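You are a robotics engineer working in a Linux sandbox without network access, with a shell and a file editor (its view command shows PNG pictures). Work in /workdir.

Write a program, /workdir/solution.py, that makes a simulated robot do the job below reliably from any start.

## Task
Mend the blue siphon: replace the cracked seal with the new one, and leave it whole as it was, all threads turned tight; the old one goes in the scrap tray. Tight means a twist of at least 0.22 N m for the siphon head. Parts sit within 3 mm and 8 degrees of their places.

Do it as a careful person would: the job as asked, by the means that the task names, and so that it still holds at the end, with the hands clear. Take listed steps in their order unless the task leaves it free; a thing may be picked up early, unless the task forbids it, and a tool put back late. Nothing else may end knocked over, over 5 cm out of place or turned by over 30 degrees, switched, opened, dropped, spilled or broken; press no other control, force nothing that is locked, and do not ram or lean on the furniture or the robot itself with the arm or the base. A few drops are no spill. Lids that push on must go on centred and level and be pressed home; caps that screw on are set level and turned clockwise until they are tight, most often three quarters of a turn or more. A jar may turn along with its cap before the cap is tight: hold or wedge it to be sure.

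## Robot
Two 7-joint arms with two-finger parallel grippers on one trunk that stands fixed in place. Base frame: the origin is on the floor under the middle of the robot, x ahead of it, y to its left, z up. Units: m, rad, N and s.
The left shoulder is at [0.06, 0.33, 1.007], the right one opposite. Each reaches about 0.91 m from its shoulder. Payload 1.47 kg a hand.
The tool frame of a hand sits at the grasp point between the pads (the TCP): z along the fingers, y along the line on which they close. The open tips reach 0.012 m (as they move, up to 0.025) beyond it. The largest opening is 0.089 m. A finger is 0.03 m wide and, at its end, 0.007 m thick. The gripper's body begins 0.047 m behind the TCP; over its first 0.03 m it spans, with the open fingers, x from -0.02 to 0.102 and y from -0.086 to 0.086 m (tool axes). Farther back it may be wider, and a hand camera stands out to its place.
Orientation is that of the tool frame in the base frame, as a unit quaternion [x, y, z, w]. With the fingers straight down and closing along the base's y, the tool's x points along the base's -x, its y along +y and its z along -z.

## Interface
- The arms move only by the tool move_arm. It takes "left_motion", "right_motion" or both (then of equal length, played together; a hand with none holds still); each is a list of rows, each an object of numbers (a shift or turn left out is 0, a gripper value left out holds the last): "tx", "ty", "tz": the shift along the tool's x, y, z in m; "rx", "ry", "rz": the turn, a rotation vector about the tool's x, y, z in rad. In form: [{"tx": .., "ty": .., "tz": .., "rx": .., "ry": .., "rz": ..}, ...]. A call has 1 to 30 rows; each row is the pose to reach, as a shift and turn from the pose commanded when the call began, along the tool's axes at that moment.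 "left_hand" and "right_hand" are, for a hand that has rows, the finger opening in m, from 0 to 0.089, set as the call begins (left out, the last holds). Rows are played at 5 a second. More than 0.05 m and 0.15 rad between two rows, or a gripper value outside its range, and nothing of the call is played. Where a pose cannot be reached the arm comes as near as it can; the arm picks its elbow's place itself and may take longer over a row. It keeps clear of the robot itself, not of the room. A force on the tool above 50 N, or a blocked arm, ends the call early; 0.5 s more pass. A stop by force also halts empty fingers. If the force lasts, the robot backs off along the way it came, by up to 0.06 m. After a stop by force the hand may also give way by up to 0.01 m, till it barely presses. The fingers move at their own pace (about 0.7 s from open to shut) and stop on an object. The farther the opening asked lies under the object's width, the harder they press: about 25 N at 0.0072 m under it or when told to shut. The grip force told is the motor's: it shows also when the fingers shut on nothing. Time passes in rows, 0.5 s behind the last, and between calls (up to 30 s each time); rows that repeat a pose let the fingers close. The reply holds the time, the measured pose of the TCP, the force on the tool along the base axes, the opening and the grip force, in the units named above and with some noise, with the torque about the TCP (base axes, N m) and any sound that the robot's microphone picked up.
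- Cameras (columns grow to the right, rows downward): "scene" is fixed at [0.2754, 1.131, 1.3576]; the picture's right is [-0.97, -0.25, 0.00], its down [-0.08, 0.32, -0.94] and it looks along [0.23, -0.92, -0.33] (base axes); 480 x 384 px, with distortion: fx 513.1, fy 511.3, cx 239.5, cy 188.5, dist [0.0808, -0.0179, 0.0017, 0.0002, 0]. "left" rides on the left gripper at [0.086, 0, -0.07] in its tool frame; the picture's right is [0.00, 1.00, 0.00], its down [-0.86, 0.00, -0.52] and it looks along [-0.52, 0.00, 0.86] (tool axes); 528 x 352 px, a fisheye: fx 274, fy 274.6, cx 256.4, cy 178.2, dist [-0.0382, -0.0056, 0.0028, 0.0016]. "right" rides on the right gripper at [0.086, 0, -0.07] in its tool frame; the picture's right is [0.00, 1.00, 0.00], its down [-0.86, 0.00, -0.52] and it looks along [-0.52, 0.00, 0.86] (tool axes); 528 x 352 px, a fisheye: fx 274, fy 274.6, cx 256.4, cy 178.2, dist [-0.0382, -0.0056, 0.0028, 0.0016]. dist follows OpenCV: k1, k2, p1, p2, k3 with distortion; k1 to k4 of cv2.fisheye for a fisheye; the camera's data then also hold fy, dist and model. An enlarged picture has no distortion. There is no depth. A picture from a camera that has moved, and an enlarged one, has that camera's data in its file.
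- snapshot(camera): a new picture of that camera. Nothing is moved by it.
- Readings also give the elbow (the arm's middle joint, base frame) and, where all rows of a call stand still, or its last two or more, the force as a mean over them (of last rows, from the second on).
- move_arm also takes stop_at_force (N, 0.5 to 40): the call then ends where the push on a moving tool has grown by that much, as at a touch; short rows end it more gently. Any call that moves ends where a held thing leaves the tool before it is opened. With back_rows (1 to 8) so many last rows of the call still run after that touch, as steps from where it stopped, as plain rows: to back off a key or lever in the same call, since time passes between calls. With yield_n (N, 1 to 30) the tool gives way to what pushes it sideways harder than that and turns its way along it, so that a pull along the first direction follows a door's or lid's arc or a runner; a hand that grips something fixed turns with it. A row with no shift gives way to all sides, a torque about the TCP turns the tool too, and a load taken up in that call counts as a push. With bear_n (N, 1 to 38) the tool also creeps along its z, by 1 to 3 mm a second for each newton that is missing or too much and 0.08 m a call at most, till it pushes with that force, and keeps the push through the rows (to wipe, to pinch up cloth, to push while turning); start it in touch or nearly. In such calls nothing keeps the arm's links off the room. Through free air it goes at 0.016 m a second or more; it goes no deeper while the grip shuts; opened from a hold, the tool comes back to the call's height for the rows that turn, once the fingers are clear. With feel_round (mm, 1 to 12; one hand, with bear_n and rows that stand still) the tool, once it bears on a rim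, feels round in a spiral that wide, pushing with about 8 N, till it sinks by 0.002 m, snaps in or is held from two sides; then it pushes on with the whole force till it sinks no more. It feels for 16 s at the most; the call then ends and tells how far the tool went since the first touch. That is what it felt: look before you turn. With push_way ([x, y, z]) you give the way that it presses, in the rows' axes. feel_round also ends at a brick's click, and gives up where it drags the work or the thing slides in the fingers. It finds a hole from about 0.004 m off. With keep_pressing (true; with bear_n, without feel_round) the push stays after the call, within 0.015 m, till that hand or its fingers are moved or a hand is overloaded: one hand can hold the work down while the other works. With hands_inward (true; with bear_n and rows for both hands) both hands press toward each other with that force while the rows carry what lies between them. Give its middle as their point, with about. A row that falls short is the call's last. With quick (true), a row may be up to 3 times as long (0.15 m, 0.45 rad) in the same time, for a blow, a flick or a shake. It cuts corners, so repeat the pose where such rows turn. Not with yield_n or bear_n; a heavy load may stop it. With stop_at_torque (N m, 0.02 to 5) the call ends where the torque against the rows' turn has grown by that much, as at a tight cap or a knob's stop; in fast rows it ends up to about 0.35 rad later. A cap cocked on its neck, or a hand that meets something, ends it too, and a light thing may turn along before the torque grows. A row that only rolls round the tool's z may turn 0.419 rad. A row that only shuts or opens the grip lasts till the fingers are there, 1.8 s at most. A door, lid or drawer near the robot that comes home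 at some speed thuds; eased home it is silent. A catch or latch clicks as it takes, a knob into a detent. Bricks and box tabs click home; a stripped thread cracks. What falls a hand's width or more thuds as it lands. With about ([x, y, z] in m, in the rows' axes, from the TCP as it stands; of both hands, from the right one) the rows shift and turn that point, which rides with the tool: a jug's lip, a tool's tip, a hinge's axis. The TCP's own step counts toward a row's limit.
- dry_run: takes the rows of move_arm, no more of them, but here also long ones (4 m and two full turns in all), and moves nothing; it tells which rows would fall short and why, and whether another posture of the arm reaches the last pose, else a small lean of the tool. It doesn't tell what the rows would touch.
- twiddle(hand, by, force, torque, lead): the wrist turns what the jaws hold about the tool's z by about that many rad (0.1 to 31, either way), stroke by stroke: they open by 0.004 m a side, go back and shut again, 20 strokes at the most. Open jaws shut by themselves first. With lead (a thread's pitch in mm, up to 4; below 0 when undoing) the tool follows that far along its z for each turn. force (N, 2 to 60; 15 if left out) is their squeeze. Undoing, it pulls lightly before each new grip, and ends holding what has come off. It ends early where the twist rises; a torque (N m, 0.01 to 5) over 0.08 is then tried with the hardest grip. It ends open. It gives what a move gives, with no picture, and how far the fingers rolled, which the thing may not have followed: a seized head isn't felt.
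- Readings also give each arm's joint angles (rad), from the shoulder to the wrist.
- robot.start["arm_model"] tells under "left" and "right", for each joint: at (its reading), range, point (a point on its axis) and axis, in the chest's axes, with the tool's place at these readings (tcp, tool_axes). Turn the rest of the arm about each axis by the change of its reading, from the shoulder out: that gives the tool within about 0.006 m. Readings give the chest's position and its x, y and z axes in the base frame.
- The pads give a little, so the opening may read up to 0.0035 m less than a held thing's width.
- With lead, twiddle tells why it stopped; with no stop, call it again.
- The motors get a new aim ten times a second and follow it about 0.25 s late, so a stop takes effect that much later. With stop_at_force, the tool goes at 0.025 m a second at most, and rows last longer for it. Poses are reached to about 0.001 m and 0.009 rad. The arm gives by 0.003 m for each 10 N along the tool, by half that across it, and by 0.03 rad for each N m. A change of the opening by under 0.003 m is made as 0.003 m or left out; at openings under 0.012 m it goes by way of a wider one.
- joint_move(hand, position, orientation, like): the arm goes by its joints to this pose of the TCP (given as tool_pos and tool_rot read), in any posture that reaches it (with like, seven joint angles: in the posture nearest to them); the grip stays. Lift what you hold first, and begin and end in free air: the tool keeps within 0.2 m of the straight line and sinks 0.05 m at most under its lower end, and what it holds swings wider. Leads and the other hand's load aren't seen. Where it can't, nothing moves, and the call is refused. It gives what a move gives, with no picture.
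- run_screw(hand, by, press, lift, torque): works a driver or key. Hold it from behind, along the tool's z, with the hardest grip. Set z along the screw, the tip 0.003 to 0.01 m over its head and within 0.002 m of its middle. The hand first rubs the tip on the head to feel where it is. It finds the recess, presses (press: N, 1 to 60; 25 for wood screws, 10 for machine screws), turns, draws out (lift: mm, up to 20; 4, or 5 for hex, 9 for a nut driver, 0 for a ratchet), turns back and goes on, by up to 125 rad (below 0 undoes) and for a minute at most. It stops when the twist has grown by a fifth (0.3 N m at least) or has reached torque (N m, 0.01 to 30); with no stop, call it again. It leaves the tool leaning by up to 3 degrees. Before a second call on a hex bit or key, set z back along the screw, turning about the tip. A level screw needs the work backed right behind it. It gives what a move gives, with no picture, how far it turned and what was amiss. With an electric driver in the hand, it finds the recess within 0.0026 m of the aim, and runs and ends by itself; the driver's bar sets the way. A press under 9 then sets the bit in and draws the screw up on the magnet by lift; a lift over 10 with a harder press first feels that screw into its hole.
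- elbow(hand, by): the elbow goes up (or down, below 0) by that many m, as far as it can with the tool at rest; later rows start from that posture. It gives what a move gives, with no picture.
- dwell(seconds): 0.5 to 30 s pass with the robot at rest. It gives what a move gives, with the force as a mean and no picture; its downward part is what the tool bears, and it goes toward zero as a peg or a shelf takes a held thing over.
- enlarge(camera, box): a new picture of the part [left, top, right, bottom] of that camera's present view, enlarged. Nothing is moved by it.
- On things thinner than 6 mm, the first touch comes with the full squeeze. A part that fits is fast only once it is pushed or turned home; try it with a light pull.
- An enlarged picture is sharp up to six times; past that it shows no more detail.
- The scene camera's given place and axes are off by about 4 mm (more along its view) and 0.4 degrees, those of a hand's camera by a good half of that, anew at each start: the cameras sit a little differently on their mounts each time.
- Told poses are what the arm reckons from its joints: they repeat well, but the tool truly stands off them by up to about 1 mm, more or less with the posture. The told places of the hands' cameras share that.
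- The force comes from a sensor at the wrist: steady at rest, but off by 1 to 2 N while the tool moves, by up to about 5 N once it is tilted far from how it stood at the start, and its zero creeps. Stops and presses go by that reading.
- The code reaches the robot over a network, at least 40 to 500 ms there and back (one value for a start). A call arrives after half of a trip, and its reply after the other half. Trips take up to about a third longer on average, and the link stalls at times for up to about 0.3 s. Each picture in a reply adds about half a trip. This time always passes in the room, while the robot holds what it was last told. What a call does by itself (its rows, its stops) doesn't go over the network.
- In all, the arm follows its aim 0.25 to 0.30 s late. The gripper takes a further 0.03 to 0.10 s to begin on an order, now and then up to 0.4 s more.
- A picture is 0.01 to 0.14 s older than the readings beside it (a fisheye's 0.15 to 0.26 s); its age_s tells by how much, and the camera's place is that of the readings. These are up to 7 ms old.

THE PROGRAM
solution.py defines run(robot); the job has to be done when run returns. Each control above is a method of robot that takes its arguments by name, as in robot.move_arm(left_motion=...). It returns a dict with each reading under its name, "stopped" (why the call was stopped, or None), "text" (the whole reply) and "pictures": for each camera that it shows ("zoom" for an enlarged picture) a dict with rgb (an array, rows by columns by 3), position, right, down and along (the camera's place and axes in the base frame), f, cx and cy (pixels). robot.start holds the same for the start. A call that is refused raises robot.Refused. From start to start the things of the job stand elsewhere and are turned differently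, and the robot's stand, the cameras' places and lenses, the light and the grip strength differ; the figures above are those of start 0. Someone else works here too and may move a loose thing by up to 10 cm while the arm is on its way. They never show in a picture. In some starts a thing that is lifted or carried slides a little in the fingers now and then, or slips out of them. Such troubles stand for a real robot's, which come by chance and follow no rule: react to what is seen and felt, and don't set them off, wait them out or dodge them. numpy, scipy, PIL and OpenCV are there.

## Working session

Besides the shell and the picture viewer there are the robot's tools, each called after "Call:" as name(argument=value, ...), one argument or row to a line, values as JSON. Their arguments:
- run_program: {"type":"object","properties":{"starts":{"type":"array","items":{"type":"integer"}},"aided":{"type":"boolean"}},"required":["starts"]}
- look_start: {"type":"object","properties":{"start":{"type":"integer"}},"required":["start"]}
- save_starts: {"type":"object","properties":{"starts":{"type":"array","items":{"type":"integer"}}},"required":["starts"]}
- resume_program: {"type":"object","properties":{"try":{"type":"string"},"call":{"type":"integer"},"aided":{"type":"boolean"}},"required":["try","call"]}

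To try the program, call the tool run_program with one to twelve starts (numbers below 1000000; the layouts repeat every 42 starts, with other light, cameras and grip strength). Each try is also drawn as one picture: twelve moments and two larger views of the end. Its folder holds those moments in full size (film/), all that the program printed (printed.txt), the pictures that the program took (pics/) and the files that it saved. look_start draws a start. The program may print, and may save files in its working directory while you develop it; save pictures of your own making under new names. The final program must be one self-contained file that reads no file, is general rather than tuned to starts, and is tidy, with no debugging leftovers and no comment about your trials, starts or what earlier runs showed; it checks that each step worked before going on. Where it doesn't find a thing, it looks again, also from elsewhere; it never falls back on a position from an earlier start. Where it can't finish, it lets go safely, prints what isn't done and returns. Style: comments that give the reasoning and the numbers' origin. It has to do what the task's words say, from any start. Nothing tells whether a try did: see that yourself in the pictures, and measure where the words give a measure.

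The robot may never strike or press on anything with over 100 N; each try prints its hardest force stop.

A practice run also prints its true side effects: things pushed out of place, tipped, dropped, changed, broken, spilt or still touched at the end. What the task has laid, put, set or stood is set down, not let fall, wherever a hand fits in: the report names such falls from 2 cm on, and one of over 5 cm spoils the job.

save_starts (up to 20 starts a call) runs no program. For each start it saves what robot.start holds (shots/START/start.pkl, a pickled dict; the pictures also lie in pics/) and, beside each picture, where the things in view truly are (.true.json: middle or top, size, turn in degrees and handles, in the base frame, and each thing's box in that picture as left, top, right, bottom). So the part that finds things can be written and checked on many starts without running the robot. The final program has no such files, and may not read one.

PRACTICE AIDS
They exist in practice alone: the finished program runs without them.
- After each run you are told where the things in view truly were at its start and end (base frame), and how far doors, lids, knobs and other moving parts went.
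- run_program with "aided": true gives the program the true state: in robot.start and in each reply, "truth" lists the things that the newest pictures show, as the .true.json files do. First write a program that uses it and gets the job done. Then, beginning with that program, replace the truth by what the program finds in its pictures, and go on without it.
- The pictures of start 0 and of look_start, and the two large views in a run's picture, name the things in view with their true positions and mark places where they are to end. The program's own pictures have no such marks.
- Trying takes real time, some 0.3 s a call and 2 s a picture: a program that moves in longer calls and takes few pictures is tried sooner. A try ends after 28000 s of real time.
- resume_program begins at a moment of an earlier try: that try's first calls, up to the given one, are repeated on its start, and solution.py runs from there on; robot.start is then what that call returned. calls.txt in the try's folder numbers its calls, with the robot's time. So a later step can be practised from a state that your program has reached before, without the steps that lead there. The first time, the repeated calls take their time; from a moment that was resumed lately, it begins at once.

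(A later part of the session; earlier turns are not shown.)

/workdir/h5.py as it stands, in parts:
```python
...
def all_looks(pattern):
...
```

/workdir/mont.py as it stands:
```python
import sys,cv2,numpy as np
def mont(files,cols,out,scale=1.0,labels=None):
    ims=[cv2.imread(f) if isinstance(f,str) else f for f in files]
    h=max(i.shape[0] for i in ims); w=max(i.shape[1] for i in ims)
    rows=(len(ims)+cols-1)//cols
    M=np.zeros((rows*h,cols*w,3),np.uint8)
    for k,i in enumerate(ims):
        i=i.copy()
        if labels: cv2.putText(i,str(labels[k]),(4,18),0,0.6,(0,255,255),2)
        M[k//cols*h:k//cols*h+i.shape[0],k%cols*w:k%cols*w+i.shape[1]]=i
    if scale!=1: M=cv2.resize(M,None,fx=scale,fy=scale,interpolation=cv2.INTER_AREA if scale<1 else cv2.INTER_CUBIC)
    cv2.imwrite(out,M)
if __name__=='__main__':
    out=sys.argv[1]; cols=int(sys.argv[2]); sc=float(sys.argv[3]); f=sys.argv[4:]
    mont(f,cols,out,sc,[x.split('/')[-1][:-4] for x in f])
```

Call:
run_program(
  starts=[1017,1018,1019,1020,1021,1022,1023,1024,1025,1026,1027,1028],
  aided=true,
)

```text
start 1017: the program ran to its end; ended at 828 s after 505 calls; force stops 0; side effects: none; picture: runs/072_start1017/film.png
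truly, at the start (base frame, m): siphon flask middle [0.396, 0.012, 0.829], turned -113.0 degrees; new seal middle [0.399, -0.162, 0.753], turned -123.0 degrees; siphon head middle [0.396, 0.012, 0.938], turned -113.0 degrees; scrap top [0.554, -0.023, 0.744], turned -67.0 degrees; spares dish middle [0.399, -0.162, 0.746], turned -123.0 degrees; grate bar middle [0.42, -0.38, 0.757], turned 0.0 degrees; grate bar middle [0.384, -0.38, 0.757], turned 0.0 degrees; grate bar middle [0.456, -0.38, 0.757], turned 0.0 degrees; grate bar middle [0.492, -0.38, 0.757], turned 0.0 degrees; grate bar middle [0.528, -0.38, 0.757], turned 0.0 degrees; bar rest middle [0.51, -0.38, 0.746], turned -90.0 degrees; grate bar middle [0.564, -0.38, 0.757], turned 0.0 degrees; grate bar middle [0.6, -0.38, 0.757], turned 0.0 degrees; scrap tray middle [0.554, -0.023, 0.754], turned -67.0 degrees; grate bar middle [0.636, -0.38, 0.757], turned 0.0 degrees
truly, at the end (base frame, m): siphon flask middle [0.398, 0.012, 0.829], turned -113.0 degrees; new seal middle [0.398, 0.011, 0.92], turned -127.0 degrees; brass valve middle [0.398, 0.011, 0.936], turned -174.0 degrees; siphon head middle [0.544, -0.177, 0.775], turned -75.0 degrees; cracked seal middle [0.556, -0.03, 0.753], turned -116.0 degrees; scrap top [0.557, -0.031, 0.744], turned -68.0 degrees; grate bar middle [0.384, -0.38, 0.757], turned 0.0 degrees; grate bar middle [0.42, -0.38, 0.757], turned 0.0 degrees; grate bar middle [0.456, -0.38, 0.757], turned 0.0 degrees; firebrick middle [0.378, -0.533, 0.751], turned 0.0 degrees; grate bar middle [0.492, -0.38, 0.757], turned 0.0 degrees; grate bar middle [0.528, -0.38, 0.757], turned 0.0 degrees
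drop valve 152 [0.533, 0.079, 0.751] 131 | seen [532.  79. 752.] 131
drop valve 368 [0.568, 0.055, 0.75] 91 | seen [567.  56. 750.] 93
drop valve 450 [0.591, 0.114, 0.75] 91 | seen [590. 114. 751.] 95
VALVE HOME 504
The siphon is mended.
rel 16.0 505

start 1018: the program ran to its end; ended at 1002 s after 594 calls; force stops 0; side effects: none; picture: runs/072_start1018/film.png
truly, at the start (base frame, m): siphon flask middle [0.447, 0.154, 0.829], turned -60.0 degrees; new seal middle [0.533, -0.114, 0.753], turned -68.0 degrees; siphon head middle [0.447, 0.154, 0.938], turned -60.0 degrees; scrap top [0.59, 0.155, 0.744], turned -90.0 degrees
truly, at the end (base frame, m): siphon flask middle [0.446, 0.157, 0.829], turned -58.0 degrees; new seal middle [0.447, 0.156, 0.92], turned -75.0 degrees; brass valve middle [0.675, -0.091, 0.75], turned -136.0 degrees; siphon head middle [0.487, 0.027, 0.775], turned 160.0 degrees; cracked seal middle [0.61, 0.161, 0.753], turned -63.0 degrees; scrap top [0.61, 0.162, 0.744], turned -79.0 degrees; firebrick middle [0.378, -0.433, 0.751], turned 0.0 degrees; grate bar middle [0.384, -0.28, 0.757], turned 0.0 degrees; firebrick middle [0.378, -0.519, 0.751], turned 0.0 degrees; grate bar middle [0.42, -0.28, 0.757], turned 0.0 degrees; grate bar middle [0.456, -0.28, 0.757], turned 0.0 degrees; grate bar middle [0.492, -0.28, 0.757], turned 0.0 degrees
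drop valve 151 [0.496, 0.127, 0.752] 51 | seen [498. 125. 752.] 54
drop valve 387 [0.372, 0.032, 0.752] 51 | seen [372.  32. 752.] 129
drop valve 458 [0.633, -0.003, 0.75] 91 | seen [633.  -4. 751.] 93
drop valve 590 [0.675, -0.091, 0.75] 91 | seen [408. 117. 752.] 0
Stopped: the valve is nowhere to be seen.
Not done: the valve into the new seal; the head back on, tight.
rel 13.0 594

start 1019: the program ran to its end; ended at 451 s after 203 calls; force stops 0; side effects: ss valve on the floor; picture: runs/072_start1019/film.png
truly, at the start (base frame, m): siphon flask middle [0.597, 0.043, 0.829], turned -58.0 degrees; new seal middle [0.734, -0.078, 0.753], turned -121.0 degrees; siphon head middle [0.597, 0.042, 0.938], turned -58.0 degrees; scrap top [0.74, 0.155, 0.744], turned -90.0 degrees
truly, at the end (base frame, m): siphon flask middle [0.596, 0.042, 0.829], turned -59.0 degrees; new seal middle [0.734, -0.078, 0.753], turned -121.0 degrees; siphon head middle [0.532, -0.077, 0.775], turned -75.0 degrees; cracked seal middle [0.596, 0.043, 0.92], turned -59.0 degrees; scrap top [0.74, 0.155, 0.744], turned -90.0 degrees
drop valve 199 [0.742, -0.502, 0.01] 91 | seen [537. 156. 752.] 0
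Stopped: the valve is nowhere to be seen.
Not done: the cracked seal into the scrap tray; the new seal into the flask; the valve into the new seal; the head back on, tight.
rel 28.0 203

start 1020: the program ran to its end; ended at 994 s after 501 calls; force stops 0; side effects: ss bottle on the floor; ss scrap was pushed out of place; ss seal is still touched; picture: runs/072_start1020/film.png
truly, at the start (base frame, m): siphon flask middle [0.456, -0.127, 0.829], turned -110.0 degrees; new seal middle [0.53, -0.264, 0.753], turned -75.0 degrees; siphon head middle [0.456, -0.128, 0.938], turned -110.0 degrees; scrap top [0.615, -0.06, 0.744], turned 36.0 degrees; scrap tray middle [0.615, -0.06, 0.754], turned 36.0 degrees
truly, at the end (base frame, m): siphon flask middle [0.285, 0.051, 0.042], turned 4.0 degrees; new seal middle [0.035, -0.16, 0.749], turned -133.0 degrees; brass valve middle [0.435, -0.056, 0.754], turned 142.0 degrees; siphon head middle [0.668, -0.209, 0.775], turned -68.0 degrees; cracked seal middle [0.397, -0.069, 0.761], turned 153.0 degrees; scrap top [0.425, -0.066, 0.744], turned -30.0 degrees; grate bar middle [0.434, -0.43, 0.757], turned 0.0 degrees; grate bar middle [0.47, -0.43, 0.757], turned 0.0 degrees; grate bar middle [0.506, -0.43, 0.757], turned 0.0 degrees
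drop valve 274 [0.576, -0.008, 0.75] 91 | seen [576.  -9. 751.] 93
drop valve 497 [0.435, -0.056, 0.754] 91 | seen [475.  -7. 752.] 0
Stopped: the valve is nowhere to be seen.
Not done: the valve into the new seal; the head back on, tight.
rel 13.0 501

start 1021: the program ran to its end; ended at 704 s after 365 calls; force stops 0; side effects: none; picture: runs/072_start1021/film.png
truly, at the start (base frame, m): siphon flask middle [0.501, 0.158, 0.829], turned -84.0 degrees; new seal middle [0.49, -0.067, 0.753], turned -88.0 degrees; siphon head middle [0.501, 0.157, 0.938], turned -84.0 degrees; scrap top [0.64, 0.155, 0.744], turned -90.0 degrees
truly, at the end (base frame, m): siphon flask middle [0.502, 0.158, 0.829], turned -84.0 degrees; new seal middle [0.503, 0.158, 0.92], turned -103.0 degrees; brass valve middle [0.503, 0.158, 0.936], turned -19.0 degrees; siphon head middle [0.597, 0.019, 0.775], turned -90.0 degrees; cracked seal middle [0.641, 0.156, 0.753], turned -100.0 degrees; scrap top [0.64, 0.155, 0.744], turned -90.0 degrees; firebrick middle [0.428, -0.433, 0.751], turned 0.0 degrees; grate bar middle [0.434, -0.28, 0.757], turned 0.0 degrees; firebrick middle [0.428, -0.519, 0.751], turned 0.0 degrees; grate bar middle [0.47, -0.28, 0.757], turned 0.0 degrees
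drop valve 157 [0.621, -0.061, 0.75] 91 | seen [621. -61. 750.] 93
drop valve 283 [0.666, -0.101, 0.75] 91 | seen [ 667. -100.  751.] 85
drop valve 339 [0.749, -0.188, 0.752] 0 | seen [ 750. -188.  752.] 0
VALVE HOME 363
The siphon is mended.
rel 11.0 365

start 1022: the program ran to its end; ended at 867 s after 526 calls; force stops 0; side effects: none; picture: runs/072_start1022/film.png
truly, at the start (base frame, m): siphon flask middle [0.55, 0.139, 0.829], turned -70.0 degrees; new seal middle [0.509, -0.058, 0.753], turned -72.0 degrees; siphon head middle [0.55, 0.138, 0.938], turned -70.0 degrees; scrap top [0.686, 0.103, 0.744], turned -106.0 degrees
truly, at the end (base frame, m): siphon flask middle [0.551, 0.139, 0.829], turned -69.0 degrees; new seal middle [0.551, 0.138, 0.92], turned -86.0 degrees; brass valve middle [0.75, -0.126, 0.752], turned 36.0 degrees; siphon head middle [0.457, 0.224, 0.775], turned -34.0 degrees; cracked seal middle [0.687, 0.103, 0.753], turned -69.0 degrees; scrap top [0.686, 0.103, 0.744], turned -106.0 degrees; firebrick middle [0.478, -0.383, 0.751], turned 0.0 degrees; firebrick middle [0.478, -0.469, 0.751], turned 0.0 degrees
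drop valve 159 [0.686, -0.048, 0.751] 131 | seen [686. -48. 752.] 49
drop valve 522 [0.75, -0.126, 0.752] 51 | seen [519.  94. 752.] 0
Stopped: the valve is nowhere to be seen.
Not done: the valve into the new seal; the head back on, tight.
rel 13.0 526

start 1023: the program ran to its end; ended at 674 s after 414 calls; force stops 0; side effects: none; picture: runs/072_start1023/film.png
truly, at the start (base frame, m): siphon flask middle [0.382, -0.073, 0.829], turned -93.0 degrees; new seal middle [0.377, -0.184, 0.753], turned -86.0 degrees; siphon head middle [0.382, -0.073, 0.938], turned -93.0 degrees; scrap top [0.532, -0.065, 0.744], turned 28.0 degrees; scrap tray middle [0.532, -0.065, 0.754], turned 28.0 degrees; spares dish middle [0.377, -0.184, 0.746], turned -86.0 degrees
truly, at the end (base frame, m): siphon flask middle [0.38, -0.073, 0.829], turned -91.0 degrees; new seal middle [0.38, -0.073, 0.92], turned -78.0 degrees; brass valve middle [0.556, -0.125, 0.751], turned -135.0 degrees; siphon head middle [0.57, -0.215, 0.775], turned -57.0 degrees; cracked seal middle [0.518, -0.07, 0.753], turned -70.0 degrees; scrap top [0.52, -0.072, 0.744], turned 50.0 degrees; grate bar middle [0.384, -0.38, 0.757], turned 0.0 degrees; grate bar middle [0.42, -0.38, 0.757], turned 0.0 degrees; grate bar middle [0.456, -0.38, 0.757], turned 0.0 degrees; firebrick middle [0.378, -0.533, 0.751], turned 0.0 degrees; grate bar middle [0.492, -0.38, 0.757], turned 0.0 degrees; grate bar middle [0.528, -0.38, 0.757], turned 0.0 degrees
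drop valve 157 [0.628, -0.144, 0.751] 131 | seen [ 628. -144.  752.] 131
Stopped: the same step keeps failing.
Not done: the valve into the new seal; the head back on, tight.
rel 13.0 414

start 1024: the program ran to its end; ended at 702 s after 405 calls; force stops 0; side effects: none; picture: runs/072_start1024/film.png
truly, at the start (base frame, m): siphon flask middle [0.42, 0.042, 0.829], turned -61.0 degrees; new seal middle [0.553, -0.085, 0.753], turned -91.0 degrees; siphon head middle [0.42, 0.042, 0.938], turned -61.0 degrees; scrap top [0.575, 0.052, 0.744], turned -72.0 degrees
truly, at the end (base frame, m): siphon flask middle [0.419, 0.044, 0.829], turned -60.0 degrees; new seal middle [0.419, 0.044, 0.92], turned -106.0 degrees; brass valve middle [0.744, -0.143, 0.75], turned -100.0 degrees; siphon head middle [0.404, -0.089, 0.775], turned -50.0 degrees; cracked seal middle [0.576, 0.05, 0.753], turned -59.0 degrees; scrap top [0.575, 0.05, 0.744], turned -71.0 degrees; firebrick middle [0.378, -0.433, 0.751], turned 0.0 degrees; grate bar middle [0.384, -0.28, 0.757], turned 0.0 degrees; firebrick middle [0.378, -0.519, 0.751], turned 0.0 degrees; grate bar middle [0.42, -0.28, 0.757], turned 0.0 degrees; grate bar middle [0.456, -0.28, 0.757], turned 0.0 degrees; grate bar middle [0.492, -0.28, 0.757], turned 0.0 degrees
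drop valve 162 [0.488, 0.082, 0.75] 91 | seen [489.  83. 751.] 96
drop valve 401 [0.744, -0.143, 0.75] 91 | seen [427. -10. 752.] 0
Stopped: the valve is nowhere to be seen.
Not done: the valve into the new seal; the head back on, tight.
rel 14.0 405

start 1025: the program ran to its end; ended at 664 s after 403 calls; force stops 0; side effects: none; picture: runs/072_start1025/film.png
truly, at the start (base frame, m): siphon flask middle [0.614, 0.008, 0.829], turned -68.0 degrees; new seal middle [0.735, -0.049, 0.753], turned -90.0 degrees; siphon head middle [0.614, 0.007, 0.938], turned -68.0 degrees; scrap top [0.74, 0.105, 0.744], turned -90.0 degrees; grate bar middle [0.534, -0.33, 0.757], turned 0.0 degrees
truly, at the end (base frame, m): siphon flask middle [0.614, 0.007, 0.829], turned -68.0 degrees; new seal middle [0.614, 0.007, 0.92], turned -85.0 degrees; brass valve middle [0.857, -0.021, 0.751], turned -90.0 degrees; siphon head middle [0.557, 0.119, 0.775], turned -42.0 degrees; cracked seal middle [0.74, 0.105, 0.753], turned -56.0 degrees; scrap top [0.74, 0.105, 0.744], turned -90.0 degrees
drop valve 144 [0.512, -0.072, 0.75] 91 | seen [514. -73. 750.] 92
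drop valve 274 [0.551, -0.089, 0.75] 91 | seen [552. -91. 751.] 95
drop valve 399 [0.857, -0.021, 0.751] 97 | seen [858. -21. 752.] 108
Stopped: neither hand has the reach and the room to move the valve.
Not done: the valve into the new seal; the head back on, tight.
rel 13.0 403

start 1026: the program ran to its end; ended at 556 s after 248 calls; force stops 0; side effects: ss valve on the floor; picture: runs/072_start1026/film.png
truly, at the start (base frame, m): siphon flask middle [0.675, -0.065, 0.829], turned -88.0 degrees; new seal middle [0.636, -0.255, 0.753], turned -79.0 degrees; siphon head middle [0.675, -0.066, 0.938], turned -88.0 degrees; scrap top [0.499, -0.114, 0.744], turned 128.0 degrees; scrap tray middle [0.499, -0.114, 0.754], turned 128.0 degrees; grate bar middle [0.434, -0.43, 0.757], turned 0.0 degrees
truly, at the end (base frame, m): siphon flask middle [0.674, -0.064, 0.829], turned -82.0 degrees; new seal middle [0.636, -0.255, 0.753], turned -79.0 degrees; siphon head middle [0.492, -0.26, 0.775], turned 33.0 degrees; cracked seal middle [0.674, -0.064, 0.92], turned -82.0 degrees; scrap top [0.499, -0.114, 0.744], turned 128.0 degrees; grate bar middle [0.434, -0.43, 0.757], turned 0.0 degrees; grate bar middle [0.47, -0.43, 0.757], turned 0.0 degrees; grate bar middle [0.506, -0.43, 0.757], turned 0.0 degrees
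drop valve 143 [0.674, -0.065, 0.935] 0 | seen [673. -64. 935.] 0
drop valve 244 [0.414, 0.893, 0.01] 91 | seen [563.  16. 752.] 0
Stopped: the valve is nowhere to be seen.
Not done: the cracked seal into the scrap tray; the new seal into the flask; the valve into the new seal; the head back on, tight.
rel 3.0 248

start 1027: the program ran to its end; ended at 685 s after 347 calls; force stops 0; side effects: ss valve on the floor; picture: runs/072_start1027/film.png
truly, at the start (base frame, m): siphon flask middle [0.482, 0.099, 0.829], turned -67.0 degrees; new seal middle [0.583, -0.153, 0.753], turned -90.0 degrees; siphon head middle [0.482, 0.098, 0.938], turned -67.0 degrees; scrap top [0.629, -0.014, 0.744], turned -28.0 degrees
truly, at the end (base frame, m): siphon flask middle [0.481, 0.099, 0.829], turned -65.0 degrees; new seal middle [0.48, 0.099, 0.92], turned -81.0 degrees; siphon head middle [0.476, -0.033, 0.775], turned -141.0 degrees; cracked seal middle [0.63, -0.014, 0.753], turned -66.0 degrees; scrap top [0.629, -0.014, 0.744], turned -28.0 degrees; grate bar middle [0.434, -0.33, 0.757], turned 0.0 degrees; firebrick middle [0.428, -0.483, 0.751], turned 0.0 degrees; grate bar middle [0.47, -0.33, 0.757], turned 0.0 degrees; grate bar middle [0.506, -0.33, 0.757], turned 0.0 degrees; firebrick middle [0.428, -0.569, 0.751], turned 0.0 degrees
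drop valve 152 [0.559, 0.16, 0.75] 91 | seen [559. 160. 750.] 92
drop valve 343 [-0.155, 1.112, 0.01] 91 | seen [498. 151. 752.] 0
Stopped: the valve is nowhere to be seen.
Not done: the valve into the new seal; the head back on, tight.
rel 14.0 347

start 1028: the program ran to its end; ended at 772 s after 479 calls; force stops 0; side effects: tg bar6 tipped; tg bar6 was pushed out of place; picture: runs/072_start1028/film.png
truly, at the start (base frame, m): siphon flask middle [0.452, -0.028, 0.829], turned -121.0 degrees; new seal middle [0.485, -0.167, 0.753], turned -88.0 degrees; siphon head middle [0.452, -0.029, 0.938], turned -121.0 degrees; scrap top [0.64, 0.055, 0.744], turned -90.0 degrees
truly, at the end (base frame, m): siphon flask middle [0.453, -0.029, 0.829], turned -118.0 degrees; new seal middle [0.453, -0.028, 0.92], turned -77.0 degrees; brass valve middle [0.521, -0.294, 0.75], turned 43.0 degrees; siphon head middle [0.629, -0.094, 0.775], turned -9.0 degrees; cracked seal middle [0.641, 0.054, 0.753], turned -124.0 degrees; scrap top [0.64, 0.055, 0.744], turned -90.0 degrees; grate bar middle [0.434, -0.38, 0.757], turned 0.0 degrees; grate bar middle [0.469, -0.38, 0.757], turned -1.0 degrees; grate bar middle [0.498, -0.383, 0.757], turned 0.0 degrees; firebrick middle [0.428, -0.533, 0.751], turned 0.0 degrees
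drop valve 149 [0.612, -0.15, 0.75] 91 | seen [ 612. -150.  751.] 93
drop valve 257 [0.623, -0.236, 0.75] 91 | seen [ 623. -236.  751.] 96
drop valve 286 [0.652, -0.227, 0.75] 91 | seen [ 653. -227.  751.] 93
drop valve 319 [0.606, -0.281, 0.75] 91 | seen [ 605. -280.  751.] 94
Stopped: the same step keeps failing.
Not done: the valve into the new seal; the head back on, tight.
rel 11.0 479
```

```bash
cd /workdir; cut -c1-200 runs/072_start1020/log.txt | grep -v '^  [A-Z ]' | awk '$1>=270' | head -90
```

```text
271 look r valve yaw -63 [577.7  -8.8 750.3] y 47.9 lean 92 q [0.42] dguess [ -8.6 -10.1  10.7] err [ 1.7 -0.8  0.3] -43.00 91
274 look r valve yaw -153 [576.6  -8.8 750.5] y 48.2 lean 93 q [0.74] dguess [ -9.7 -10.1  11.2] err [ 0.6 -0.8  0.5] -43.00 91
274 recover -> None
274 choose_hand valve table -> ('right', -132, -20)
277 look r valve yaw -132 [576.8  -8.8 750.4] y 48.2 lean 93 q [0.0] dguess [ 0.1 -0.1 -0.2] err [ 0.8 -0.8  0.4] -43.00 91
285 take right valve  -> True
289 lower right  -> 33.90
295 look r valve NONE None
298 look r valve NONE None
301 scan right valve    -> [array([536.5,  39.1, 740. ]), array([ 388.7, -121.5,  744. ]), array([370.6, -79.8, 744. ])]
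304 look r valve yaw -200 [537.7  38.3 750.4] y -63.4 lean 92 q [0.41] dguess [-4.4 10.3 10.8] err [0.7 0.3 0.4] 25.00 91
307 look r valve yaw -110 [538.4  37.4 750.5] y -62.5 lean 87 q [0.38] dguess [-3.8  9.3  9.9] err [ 1.4 -0.6  0.5] 25.00 91
307 move valve flask -> None
307 choose_hand valve table -> ('right', -242, -25)
311 look r valve yaw -242 [538.1  38.5 750.4] y -63.4 lean 92 q [0.4] dguess [-0.1  1.3  1.1] err [1.1 0.5 0.4] 25.00 91
319 take right valve  -> True
324 lower right  -> 1.50
330 look r valve yaw -232 [475.3  -5.7 753.4] y -52.0 lean 0 q [1.0] dguess [-0.5  1.8  0.9] err [1.3 0.3 1.4] 100.00 0
330 move valve flask -> None
330 choose_hand valve flask -> ('right', -142, 0)
334 look r valve yaw -162 [475.2  -5.8 753.4] y -52.0 lean 0 q [1.0] dguess [ 0.  -0.3  0.9] err [1.2 0.2 1.4] 100.00 0
342 take right valve  -> True
342 seating_yaw right  -> -143
343 === drop valve [474.8  -6.5 950.3]
344   ! right  [('heard', 'thud')]
350 look r valve NONE ([0.435, -0.056, 0.754], 91)
355 look r valve NONE None
358 scan right valve    -> [array([364.6, -86.9, 744. ]), array([ 384.7, -126.7,  744. ]), array([382.6, -51.9, 744. ])]
359   ! right  [('heard', 'thud')]
361 look r valve NONE None
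366 look r valve NONE None
371 look r valve NONE None
376 look r valve NONE None
381 look r valve NONE ([0.435, -0.056, 0.754], 91)
384 look r valve NONE ([0.435, -0.056, 0.754], 91)
387 scan right valve    -> [array([482.6, -50.9, 740. ]), array([409.6,  -8.9, 740. ]), array([368.7, -78.8, 740. ])]
390 look r valve NONE ([0.435, -0.056, 0.754], 91)
395 look r valve NONE ([0.435, -0.056, 0.754], 91)
400 look r valve NONE ([0.435, -0.056, 0.754], 91)
403 look r valve NONE None
406 look r valve NONE None
411 look r valve NONE None
415 scan right valve    -> []
418 scan right valve    -> []
421 scan right valve    -> []
424 scan right valve    -> [array([387.6, -50.9, 740. ]), array([372.6, -86.9, 740. ]), array([411.4, -12.9, 740. ])]
427 look r valve NONE ([0.435, -0.056, 0.754], 91)
430 look r valve NONE ([0.435, -0.056, 0.754], 91)
435 look r valve NONE None
440 look r valve NONE None
445 look r valve NONE ([0.435, -0.056, 0.754], 91)
448 look r valve NONE None
451 scan right valve    -> [array([367.6, -79.1, 740. ]), array([383.6, -48.1, 744. ]), array([ 439.6, -121.1,  740. ])]
454 look r valve NONE None
459 look r valve NONE None
464 look r valve NONE ([0.435, -0.056, 0.754], 91)
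467 look r valve NONE ([0.435, -0.056, 0.754], 91)
472 look r valve NONE None
477 look r valve NONE None
481 scan right valve    -> [array([479.7, -57.2, 740. ]), array([ 446.7, -118.2,  740. ])]
485 look r valve NONE ([0.435, -0.056, 0.754], 91)
490 look r valve NONE ([0.435, -0.056, 0.754], 91)
494 look r valve NONE None
497 look r valve NONE None
497 Traceback (most recent call last):
<run_path>.Dropped: the valve has slipped out of the fingers
During handling of the above exception, another exception occurred:
Traceback (most recent call last):
<run_path>.Unfinished: the valve is nowhere to be seen
497 calls 497
```

View /workdir/runs/072_start1020/film.png

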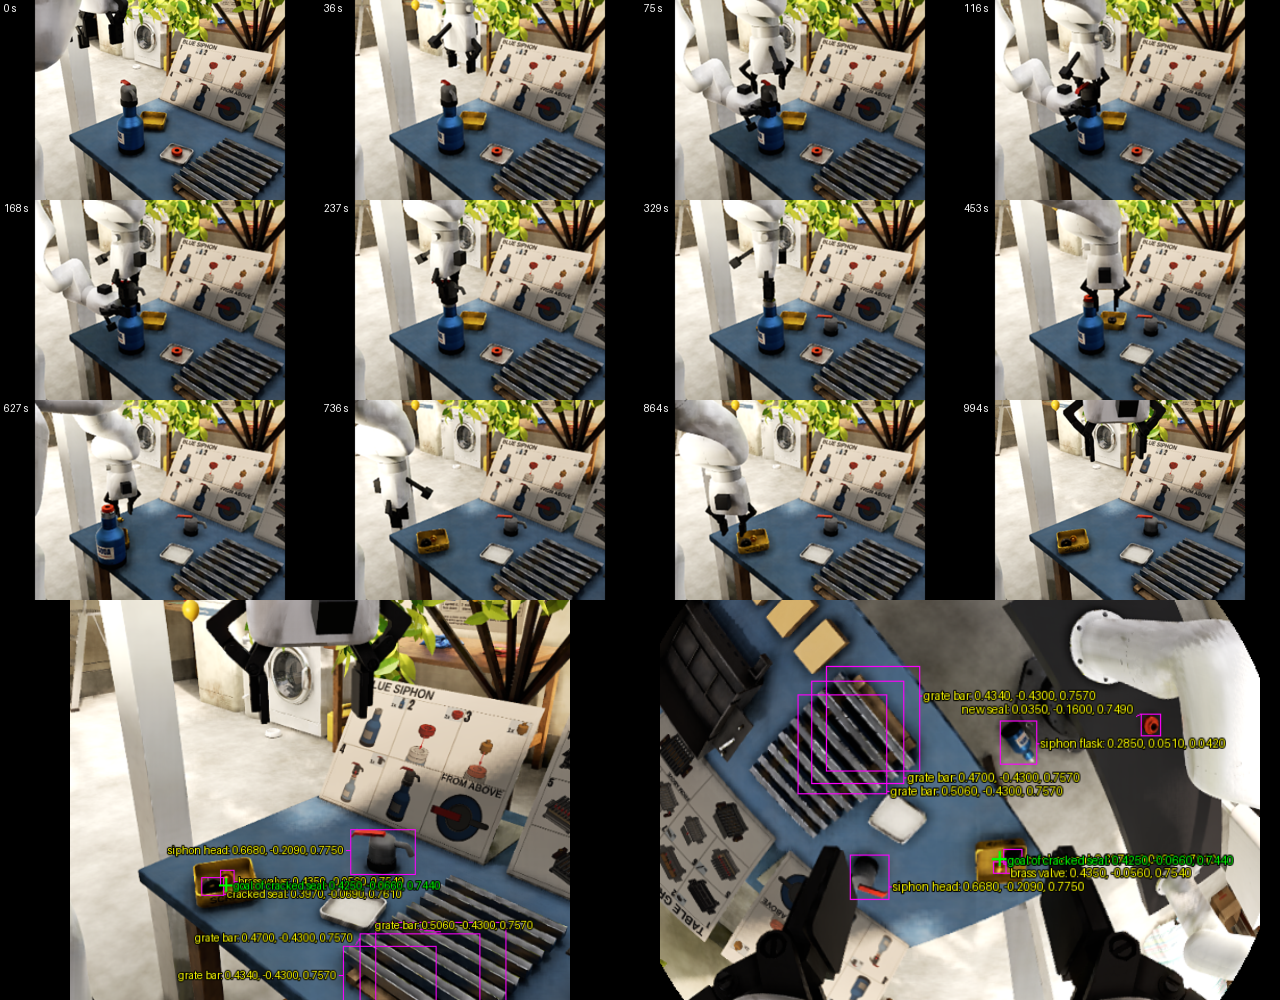

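```bash
cd /workdir; awk '$1>=274 && $1<=362' runs/072_start1020/moves.txt | sed -E 's/ q\[[^]]*\] el\[[^]]*\]//' | cut -c1-190;  cut -c1-200 runs/072_start1020/log.txt | awk '$1>=230 && $1<=271'
```

```text
275 t566.6 r n3 [0.5437, -0.0453, 0.8158] yaw -131.7 tilt -0.1 F[-0.3, -0.2, -0.3] T[0.04, -0.05, -0.02] w0.0436 0.2  []
278 t571.3 r n3 [0.5817, -0.0038, 0.8107] yaw -132.0 tilt -19.7 F[0.0, -0.8, 0.5] T[0.15, 0.0, -0.05] w0.0436 0.0  []
281 t575.8 r n5 [0.5808, -0.0036, 0.7902] yaw -131.8 tilt -19.8 F[-0.2, -0.3, -0.5] T[0.06, 0.03, -0.05] w0.0436 0.0  []
282 t577.7 r n5 [0.5809, -0.0034, 0.7717] yaw -131.8 tilt -20.3 F[-0.8, -0.7, 2.4] T[0.05, -0.02, -0.05] w0.0436 0.3  []
283 t584.2 r n4 [0.5821, -0.0029, 0.7728] yaw -131.8 tilt -20.0 F[0.6, -0.2, 4.7] T[-0.03, 0.0, 0.02] w0.024 14.3  []
284 t586.1 r n5 [0.581, -0.0041, 0.7807] yaw -131.8 tilt -20.0 F[-0.5, -0.2, -1.3] T[0.06, -0.01, -0.02] w0.0236 13.4  []
285 t587.8 r n4 [0.5811, -0.0041, 0.8135] yaw -131.8 tilt -20.1 F[-0.3, 0.0, -1.2] T[0.04, 0.02, -0.03] w0.0236 13.8  []
286 t589.1 r n1 [0.5813, -0.0037, 0.8242] yaw -131.8 tilt -20.1 F[-0.6, -0.4, -1.2] T[0.1, -0.02, -0.02] w0.0236 14.2  []
287 t592.1 r n10 [0.4251, -0.0005, 0.8257] yaw 160.1 tilt 19.8 F[0.8, 2.4, -1.2] T[0.25, -0.18, -0.01] w0.0236 13.8  []
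288 t594.0 r n5 [0.4261, -0.0019, 0.8071] yaw 160.0 tilt 55.2 F[-0.7, 1.0, -0.7] T[0.09, -0.14, -0.02] w0.024 14.9  []
289 t595.8 r n4 [0.4263, -0.0012, 0.8008] yaw 160.1 tilt 55.1 F[-0.1, 1.6, -0.4] T[0.08, -0.15, 0.03] w0.024 14.7 stopped in row 4 (right hand): the force on the tool changed by as much as w
290 t597.7 r n4 [0.4259, -0.002, 0.8] yaw 160.0 tilt 54.9 F[-0.8, -0.7, -0.2] T[0.02, -0.18, 0.09] w0.038 0.1  []
291 t599.7 r n5 [0.3949, 0.009, 0.8229] yaw 160.0 tilt 54.9 F[-0.3, -0.4, -0.4] T[-0.01, -0.16, 0.04] w0.038 0.1  []
292 t601.7 r n5 [0.3945, 0.0105, 0.8244] yaw 160.3 tilt 19.9 F[-0.6, -0.4, 0.1] T[0.04, -0.1, 0.02] w0.038 0.0  []
293 t603.2 r n3 [0.3934, 0.0107, 0.8232] yaw 160.1 tilt -0.1 F[-0.4, -0.3, 0.3] T[0.06, -0.05, -0.02] w0.038 0.0  []
296 t609.2 r n12 [0.4635, 0.0435, 0.8222] yaw 70.0 tilt 0.2 F[-0.5, -0.5, -0.2] T[0.08, -0.09, -0.02] w0.038 0.1  []
299 t615.3 r n12 [0.4284, -0.0022, 0.9877] yaw 160.0 tilt 0.1 F[-0.3, -0.5, -0.4] T[0.07, -0.05, -0.04] w0.038 0.1  []
302 t620.8 r n5 [0.4841, 0.0571, 0.8219] yaw 159.9 tilt 0.0 F[-0.5, -0.5, -0.5] T[0.08, -0.07, -0.01] w0.038 0.1  []
305 t627.0 r n12 [0.5184, -0.0117, 0.8237] yaw -109.5 tilt 0.1 F[-0.2, -0.6, -0.5] T[0.11, -0.03, -0.02] w0.038 0.1  []
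308 t632.0 r n4 [0.5184, -0.0118, 0.8235] yaw -109.7 tilt 0.2 F[0.1, -0.8, -0.5] T[0.13, 0.01, -0.03] w0.044 0.1  []
309 t636.5 r n17 [0.5158, 0.0816, 0.8157] yaw 117.4 tilt -0.1 F[-0.7, -0.8, -0.7] T[0.13, -0.1, -0.02] w0.044 0.1  []
312 t641.4 r n4 [0.5425, 0.0308, 0.8097] yaw 116.7 tilt -25.1 F[-0.3, -0.7, -0.4] T[0.13, -0.05, -0.07] w0.044 0.1  []
315 t645.7 r n5 [0.5417, 0.0311, 0.7902] yaw 116.7 tilt -25.1 F[-0.3, -0.7, -0.2] T[0.14, -0.06, -0.07] w0.044 0.1  []
316 t647.6 r n5 [0.5414, 0.0311, 0.7701] yaw 116.7 tilt -24.9 F[-0.3, -0.6, -0.9] T[0.14, -0.03, -0.06] w0.044 0.0  []
317 t649.6 r n4 [0.5416, 0.0307, 0.7701] yaw 116.4 tilt -24.8 F[-0.4, -0.7, -0.3] T[0.13, -0.06, -0.07] w0.0208 18.8  []
318 t651.5 r n5 [0.5422, 0.0313, 0.7828] yaw 116.4 tilt -24.8 F[-0.3, -0.7, -0.9] T[0.15, -0.04, -0.05] w0.0208 18.2  []
319 t653.2 r n4 [0.5417, 0.0303, 0.8149] yaw 116.4 tilt -24.8 F[-0.3, -0.6, -0.7] T[0.12, -0.03, -0.06] w0.0208 17.9  []
320 t655.5 r n6 [0.4651, 0.007, 0.8149] yaw 127.7 tilt 20.0 F[-0.6, -0.4, -0.1] T[0.07, -0.09, 0.03] w0.0208 18.5  []
321 t658.2 r n5 [0.466, 0.0049, 0.8043] yaw 127.7 tilt 55.0 F[-0.5, -1.5, -0.9] T[0.04, -0.13, 0.14] w0.0208 18.4  []
322 t660.7 r n4 [0.4643, 0.0066, 0.7909] yaw 127.8 tilt 55.0 F[-0.6, -0.6, -0.7] T[-0.01, -0.13, 0.08] w0.0208 17.9  []
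323 t662.6 r n5 [0.4652, 0.0061, 0.7767] yaw 127.8 tilt 55.0 F[-0.4, -0.8, -0.2] T[0.05, -0.07, 0.08] w0.0208 18.2  []
324 t666.1 r n23 [0.4651, 0.0066, 0.7668] yaw 127.6 tilt 55.1 F[-0.5, -0.8, 0.1] T[0.03, -0.11, 0.09] w0.0208 18.5 stopped in row 13 (right hand): the force on the tool changed by as much as
325 t668.1 r n4 [0.4653, 0.0069, 0.7669] yaw 127.7 tilt 55.1 F[0.8, 0.9, -0.3] T[0.05, -0.11, 0.11] w0.0344 0.0  []
326 t669.9 r n4 [0.4444, 0.032, 0.7898] yaw 127.9 tilt 54.9 F[-0.5, -0.8, -0.4] T[0.01, -0.12, 0.09] w0.0348 0.1  []
327 t672.0 r n5 [0.4452, 0.0321, 0.7899] yaw 127.8 tilt 19.9 F[-0.1, -0.6, -0.1] T[0.06, -0.02, 0.0] w0.0348 0.0  []
328 t673.7 r n3 [0.4428, 0.0363, 0.8234] yaw 127.5 tilt -0.1 F[-0.4, -0.6, -0.2] T[0.09, -0.06, -0.02] w0.0348 0.1  []
331 t678.2 r n4 [0.4427, 0.0365, 0.8232] yaw 127.5 tilt -0.1 F[0.0, -0.5, -0.3] T[0.08, -0.01, -0.02] w0.0436 0.1  []
332 t681.0 r n9 [0.4225, -0.0228, 0.8221] yaw -161.9 tilt 0.1 F[-0.6, -0.4, -0.3] T[0.08, -0.08, -0.02] w0.0436 0.1  []
335 t685.0 r n3 [0.475, -0.0054, 0.8129] yaw -142.2 tilt -0.0 F[-0.3, -0.5, -0.5] T[0.08, -0.05, -0.02] w0.044 0.0  []
338 t689.2 r n5 [0.475, -0.0057, 0.7925] yaw -141.9 tilt -0.1 F[-0.3, -0.5, -0.1] T[0.09, -0.04, -0.01] w0.0436 0.0  []
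339 t691.1 r n5 [0.4756, -0.0058, 0.7731] yaw -141.9 tilt -0.0 F[-0.1, -1.0, -0.6] T[0.16, -0.02, -0.02] w0.044 0.0  []
340 t693.4 r n4 [0.4754, -0.0058, 0.773] yaw -141.9 tilt -0.0 F[-0.3, -0.9, -0.4] T[0.13, -0.05, -0.02] w0.0208 18.2  []
341 t695.3 r n5 [0.4752, -0.0061, 0.7851] yaw -141.9 tilt -0.0 F[-0.4, -0.7, -0.6] T[0.11, -0.06, -0.02] w0.0208 18.3  []
342 t697.1 r n4 [0.4751, -0.0061, 0.8185] yaw -141.9 tilt -0.0 F[0.0, -0.7, -0.5] T[0.12, -0.02, -0.03] w0.0208 18.3  []
343 t699.2 r n6 [0.4748, -0.0065, 0.9503] yaw -141.9 tilt -0.1 F[-0.6, -0.8, -0.6] T[0.13, -0.08, -0.02] w0.0208 18.6  []
344 t700.6 r n2 [0.4748, -0.0067, 0.9942] yaw -141.9 tilt -0.0 F[-0.3, -0.2, -1.0] T[0.04, -0.06, -0.02] w0.0236 0.0  [('heard', 'thud')]
345 t702.7 r n6 [0.4747, -0.0064, 1.0447] yaw -141.9 tilt -0.0 F[-0.2, -0.6, -0.8] T[0.1, -0.04, -0.02] w0.0236 0.1  []
346 t704.8 r n4 [0.4748, -0.0064, 1.0444] yaw -141.9 tilt -0.0 F[-0.3, -0.7, -0.9] T[0.12, -0.05, -0.02] w0.0436 0.1  []
347 t707.0 r n6 [0.4224, -0.0233, 0.8325] yaw -162.2 tilt -0.1 F[-0.3, -0.5, 0.1] T[0.08, -0.06, -0.02] w0.0436 0.1  []
348 t708.1 r n1 [0.4217, -0.0235, 0.8234] yaw -162.2 tilt -0.0 F[-0.2, -0.7, -0.1] T[0.1, -0.03, -0.02] w0.0436 0.0  []
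351 t712.0 r n1 [0.4224, -0.0245, 0.8328] yaw -162.2 tilt -0.0 F[-0.1, -0.5, -0.9] T[0.08, -0.03, -0.02] w0.0436 0.1  []
352 t715.3 r n12 [0.4576, 0.0461, 0.8337] yaw 108.1 tilt -0.3 F[-0.5, -0.6, -0.3] T[0.09, -0.08, -0.03] w0.0436 0.0  []
353 t716.4 r n1 [0.4572, 0.0451, 0.823] yaw 108.3 tilt -0.3 F[-0.1, -0.8, -0.5] T[0.13, -0.02, -0.02] w0.0436 0.1  []
356 t722.7 r n14 [0.4611, -0.0178, 0.9877] yaw -141.9 tilt 0.1 F[-0.1, -0.5, -0.8] T[0.08, -0.03, -0.02] w0.0436 0.1  []
359 t728.2 r n6 [0.3209, -0.1212, 0.827] yaw -142.2 tilt 0.1 F[-0.3, -0.3, -0.4] T[0.05, -0.06, -0.03] w0.0452 0.2  [('heard', 'thud')]
362 t732.5 r n2 [0.3209, -0.121, 0.8771] yaw -142.1 tilt 0.1 F[-0.3, -0.1, -0.7] T[0.02, -0.06, -0.02] w0.0436 0.1  []
232 look r valve NONE None
235 look r valve NONE ([0.576, -0.008, 0.75], 91)
238 look r valve NONE ([0.576, -0.008, 0.75], 91)
242 scan right valve    -> [array([ 603.8, -114.2,  740. ])]
245 look r valve NONE None
248 look r valve NONE None
251 scan right valve    -> [array([675. , -67.2, 740. ]), array([ 608. , -116.2,  740. ])]
254 look r valve NONE None
257 look r valve NONE None
262 look r valve NONE None
265 look r valve NONE None
268 scan right valve    -> [array([578. ,  -7.9, 740. ]), array([679.9, -73.8, 740. ]), array([ 612. , -121.8,  740. ])]
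271 look r valve yaw -63 [577.7  -8.8 750.3] y 47.9 lean 92 q [0.42] dguess [ -8.6 -10.1  10.7] err [ 1.7 -0.8  0.3] -43.00 91
```

```bash
cd /workdir; for s in 1023 1028; do echo == $s; cut -c1-170 runs/072_start$s/log.txt | grep -v '^ ' | awk -v a=$([ $s = 1023 ] && echo 225 || echo 315) '$1>=a' | grep -v "move valve" | sed -E 's/dguess.*err/err/' | head -48; done
```

```text
== 1023
226 scan right valve    -> [array([ 557.3, -121.2,  740. ]), array([586.3, -79.2, 740. ]), array([ 514.4, -118.2,  740. ])]
229 look r valve yaw -17 [ 556.5 -121.2  751.3] y 163.7 lean 130 q [0.62] err [-0.5  0.8  0.3] -123.00 131
234 look r valve yaw -177 [ 557.  -121.3  752. ] y -18.9 lean 51 q [0.77] err [0.  0.7 1. ] -123.00 131
234 take right valve  -> False
234 choose_hand valve table -> ('right', -179, -12)
239 look r valve yaw -179 [ 557.  -121.5  752. ] y -18.8 lean 51 q [0.77] err [0.  0.5 1. ] -123.00 131
247 take right valve  -> False
247 choose_hand valve table -> ('right', -209, 12)
252 look r valve yaw -209 [ 540.7 -130.7  751.3] y 68.5 lean 130 q [0.55] err [-1.3  1.3  0.3] -74.00 131
255 look r valve yaw -209 [ 540.8 -130.8  751.3] y 68.9 lean 129 q [0.54] err [-1.2  1.2  0.3] -74.00 131
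255 take right valve  -> False
255 choose_hand valve table -> ('right', -111, -25)
258 look r valve yaw -161 [ 540.7 -131.2  751.3] y 68.1 lean 130 q [0.57] err [-1.3  0.8  0.3] -74.00 131
266 take right valve  -> False
266 choose_hand valve table -> ('right', -92, -25)
271 look r valve yaw -162 [ 540.8 -131.8  751.3] y 68.4 lean 130 q [0.52] err [-1.2  0.2  0.3] -74.00 131
281 look r valve yaw -162 [ 540.8 -131.5  751.3] y 68.3 lean 130 q [0.53] err [-1.2  0.5  0.3] -74.00 131
287 take right valve  -> False
287 choose_hand valve table -> ('right', -132, -25)
292 look r valve yaw -162 [ 541.  -132.   751.3] y 68.5 lean 130 q [0.55] err [-1.  -0.   0.3] -74.00 131
302 take right valve  -> False
302 choose_hand valve table -> ('right', -72, -25)
307 look r valve yaw -2 [ 553.  -123.1  751.4] y 141.9 lean 132 q [0.83] err [ 0.  -0.1  0.4] -133.00 131
310 look r valve yaw -12 [ 553.  -123.1  751.4] y 142.6 lean 132 q [0.76] err [ 0.  -0.1  0.4] -133.00 131
310 take right valve  -> False
310 choose_hand valve table -> ('right', -37, -25)
313 look r valve yaw -7 [ 553.3 -123.2  751.5] y 141.9 lean 134 q [0.78] err [ 0.3 -0.2  0.5] -133.00 131
320 take right valve  -> False
320 choose_hand valve table -> ('right', -58, -25)
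325 look r valve yaw -8 [ 553.4 -123.3  751.5] y 141.6 lean 133 q [0.77] err [-0.6 -0.3  0.5] -134.00 131
332 take right valve  -> False
332 choose_hand valve table -> ('right', -78, -25)
337 look r valve yaw -8 [ 553.6 -123.3  751.4] y 141.7 lean 133 q [0.74] err [-0.4 -0.3  0.4] -134.00 131
345 take right valve  -> False
345 choose_hand valve table -> ('right', -198, 25)
350 look r valve yaw -198 [ 553.  -123.2  751.3] y 142.5 lean 129 q [0.67] err [-1.  -0.2  0.3] -134.00 131
358 take right valve  -> False
358 choose_hand valve table -> ('right', -98, -25)
363 look r valve yaw -168 [ 553.6 -123.5  751.4] y 140.5 lean 128 q [0.49] err [-1.4  0.5  0.4] -135.00 131
371 take right valve  -> False
371 choose_hand valve table -> ('left', 20, 0)
379 look l valve yaw 20 [ 556.7 -124.8  751.3] y 140.3 lean 131 q [0.48] err [0.7 0.2 0.3] -135.00 131
387 take left valve  -> False
387 choose_hand valve table -> ('left', 40, 0)
392 look l valve yaw 40 [ 556.9 -126.   752.3] y -40.4 lean 47 q [0.38] err [ 0.9 -1.   1.3] -135.00 131
392 take left valve  -> False
392 choose_hand valve table -> ('left', 40, 0)
395 look l valve yaw 40 [ 556.6 -125.1  751.4] y 141.4 lean 128 q [0.71] err [ 0.6 -0.1  0.4] -135.00 131
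== 1028
316 look r valve yaw -287 [ 606.  -279.6  750.4] y -39.5 lean 93 q [0.27] err [0.  1.4 0.4] 49.00 91
319 look r valve yaw -197 [ 605.2 -280.4  750.6] y -40.0 lean 94 q [0.37] err [-0.8  0.6  0.6] 49.00 91
319 recover -> None
319 choose_hand valve table -> ('right', -220, -25)
322 look r valve yaw -220 [ 605.6 -280.2  750.5] y -40.0 lean 93 q [0.0] err [-0.4  0.8  0.5] 49.00 91
328 take right valve  -> False
328 choose_hand valve table -> ('right', -200, -25)
331 look r valve yaw -200 [ 604.9 -281.   750.7] y -38.4 lean 96 q [0.37] err [-0.1 -0.   0.7] 51.00 91
336 take right valve  -> False
336 choose_hand valve table -> ('right', -238, -25)
339 look r valve yaw -238 [ 605.  -280.5  750.5] y -37.7 lean 94 q [0.35] err [0.  0.5 0.5] 51.00 91
345 look r valve yaw -238 [ 604.8 -280.5  750.6] y -37.6 lean 95 q [0.38] err [-0.2  0.5  0.6] 51.00 91
349 take right valve  -> False
349 choose_hand valve table -> ('right', -258, -25)
352 look r valve yaw -258 [ 605.  -280.5  750.6] y -37.3 lean 94 q [0.36] err [0.  0.5 0.6] 51.00 91
357 take right valve  -> False
357 choose_hand valve table -> ('right', -177, -25)
360 look r valve yaw -177 [ 604.9 -281.   750.7] y -38.2 lean 95 q [0.39] err [-0.1 -0.   0.7] 51.00 91
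366 take right valve  -> False
366 choose_hand valve table -> ('right', -158, 0)
369 look r valve yaw -158 [ 605.1 -281.2  750.5] y -38.0 lean 93 q [0.36] err [ 0.1 -0.2  0.5] 51.00 91
375 take right valve  -> False
375 choose_hand valve table -> ('right', -138, 0)
378 look r valve yaw -138 [ 605.4 -281.6  750.4] y -38.0 lean 93 q [0.72] err [ 0.4 -0.6  0.4] 51.00 91
384 take right valve  -> False
384 choose_hand valve table -> ('right', -118, 0)
387 look r valve yaw -118 [ 605.5 -281.7  750.5] y -38.3 lean 94 q [0.39] err [ 0.5 -0.7  0.5] 51.00 91
393 take right valve  -> False
393 choose_hand valve table -> ('right', -278, 0)
396 look r valve yaw -278 [ 605.3 -280.4  750.4] y -37.7 lean 93 q [0.53] err [0.3 0.6 0.4] 51.00 91
402 take right valve  -> False
402 choose_hand valve table -> ('right', -218, -25)
405 look r valve NONE None
408 scan right valve    -> [array([ 529. , -272.1,  740. ])]
411 look r valve yaw -218 [ 528.2 -271.5  750.3] y 178.7 lean 89 q [0.38] err [0.2 0.5 0.3] 88.00 91
414 look r valve yaw -128 [ 528.4 -272.6  750.5] y 177.8 lean 87 q [0.43] err [ 0.4 -0.6  0.5] 88.00 91
414 take right valve  -> False
414 choose_hand valve table -> ('left', -2, -25)
422 look l valve yaw 98 [ 528.1 -272.3  750.4] y 178.7 lean 92 q [0.41] err [ 0.1 -0.3  0.4] 88.00 91
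428 take left valve  -> False
428 choose_hand valve table -> ('left', -21, -25)
431 look l valve yaw 99 [ 527.9 -272.5  750.4] y 178.6 lean 92 q [0.41] err [-0.1 -0.5  0.4] 88.00 91
439 take left valve  -> False
439 choose_hand valve table -> ('right', -331, -25)
446 look r valve yaw -331 [ 521.8 -293.8  750.3] y 132.2 lean 92 q [0.51] err [0.8 0.2 0.3] 43.00 91
449 look r valve yaw -331 [ 521.6 -293.8  750.3] y 132.6 lean 89 q [0.75] err [0.6 0.2 0.3] 43.00 91
449 take right valve  -> False
449 choose_hand valve table -> ('right', -47, -25)
```

```bash
cd /workdir; cat > h23.py <<'EOF'
from h5 import *
import subprocess
out=[]
for run,calls in (('072_start1023',(250,300,400)),('072_start1028',(319,350,470)),('072_start1025',(399,)),('072_start1020',(277,350,381,390)),('072_start1017',(152,))):
    L=[l for l in all_looks('runs/'+run) if l['kind']=='valve']
    out+=[min(L,key=lambda l:abs(l['call']-c))['png'] for c in calls]
print(out); subprocess.run(['python3','mont.py','my/m.png','4','0.6']+out)
EOF
python3 h23.py
```

```text
['runs/072_start1023/pics/292_zoom.png', 'runs/072_start1023/pics/351_zoom.png', 'runs/072_start1023/pics/449_zoom.png', 'runs/072_start1028/pics/363_zoom.png', 'runs/072_start1028/pics/398_zoom.png', 'runs/072_start1028/pics/521_zoom.png', 'runs/072_start1025/pics/448_zoom.png', 'runs/072_start1020/pics/323_zoom.png', 'runs/072_start1020/pics/400_zoom.png', 'runs/072_start1020/pics/432_zoom.png', 'runs/072_start1020/pics/442_zoom.png', 'runs/072_start1017/pics/184_zoom.png']
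```

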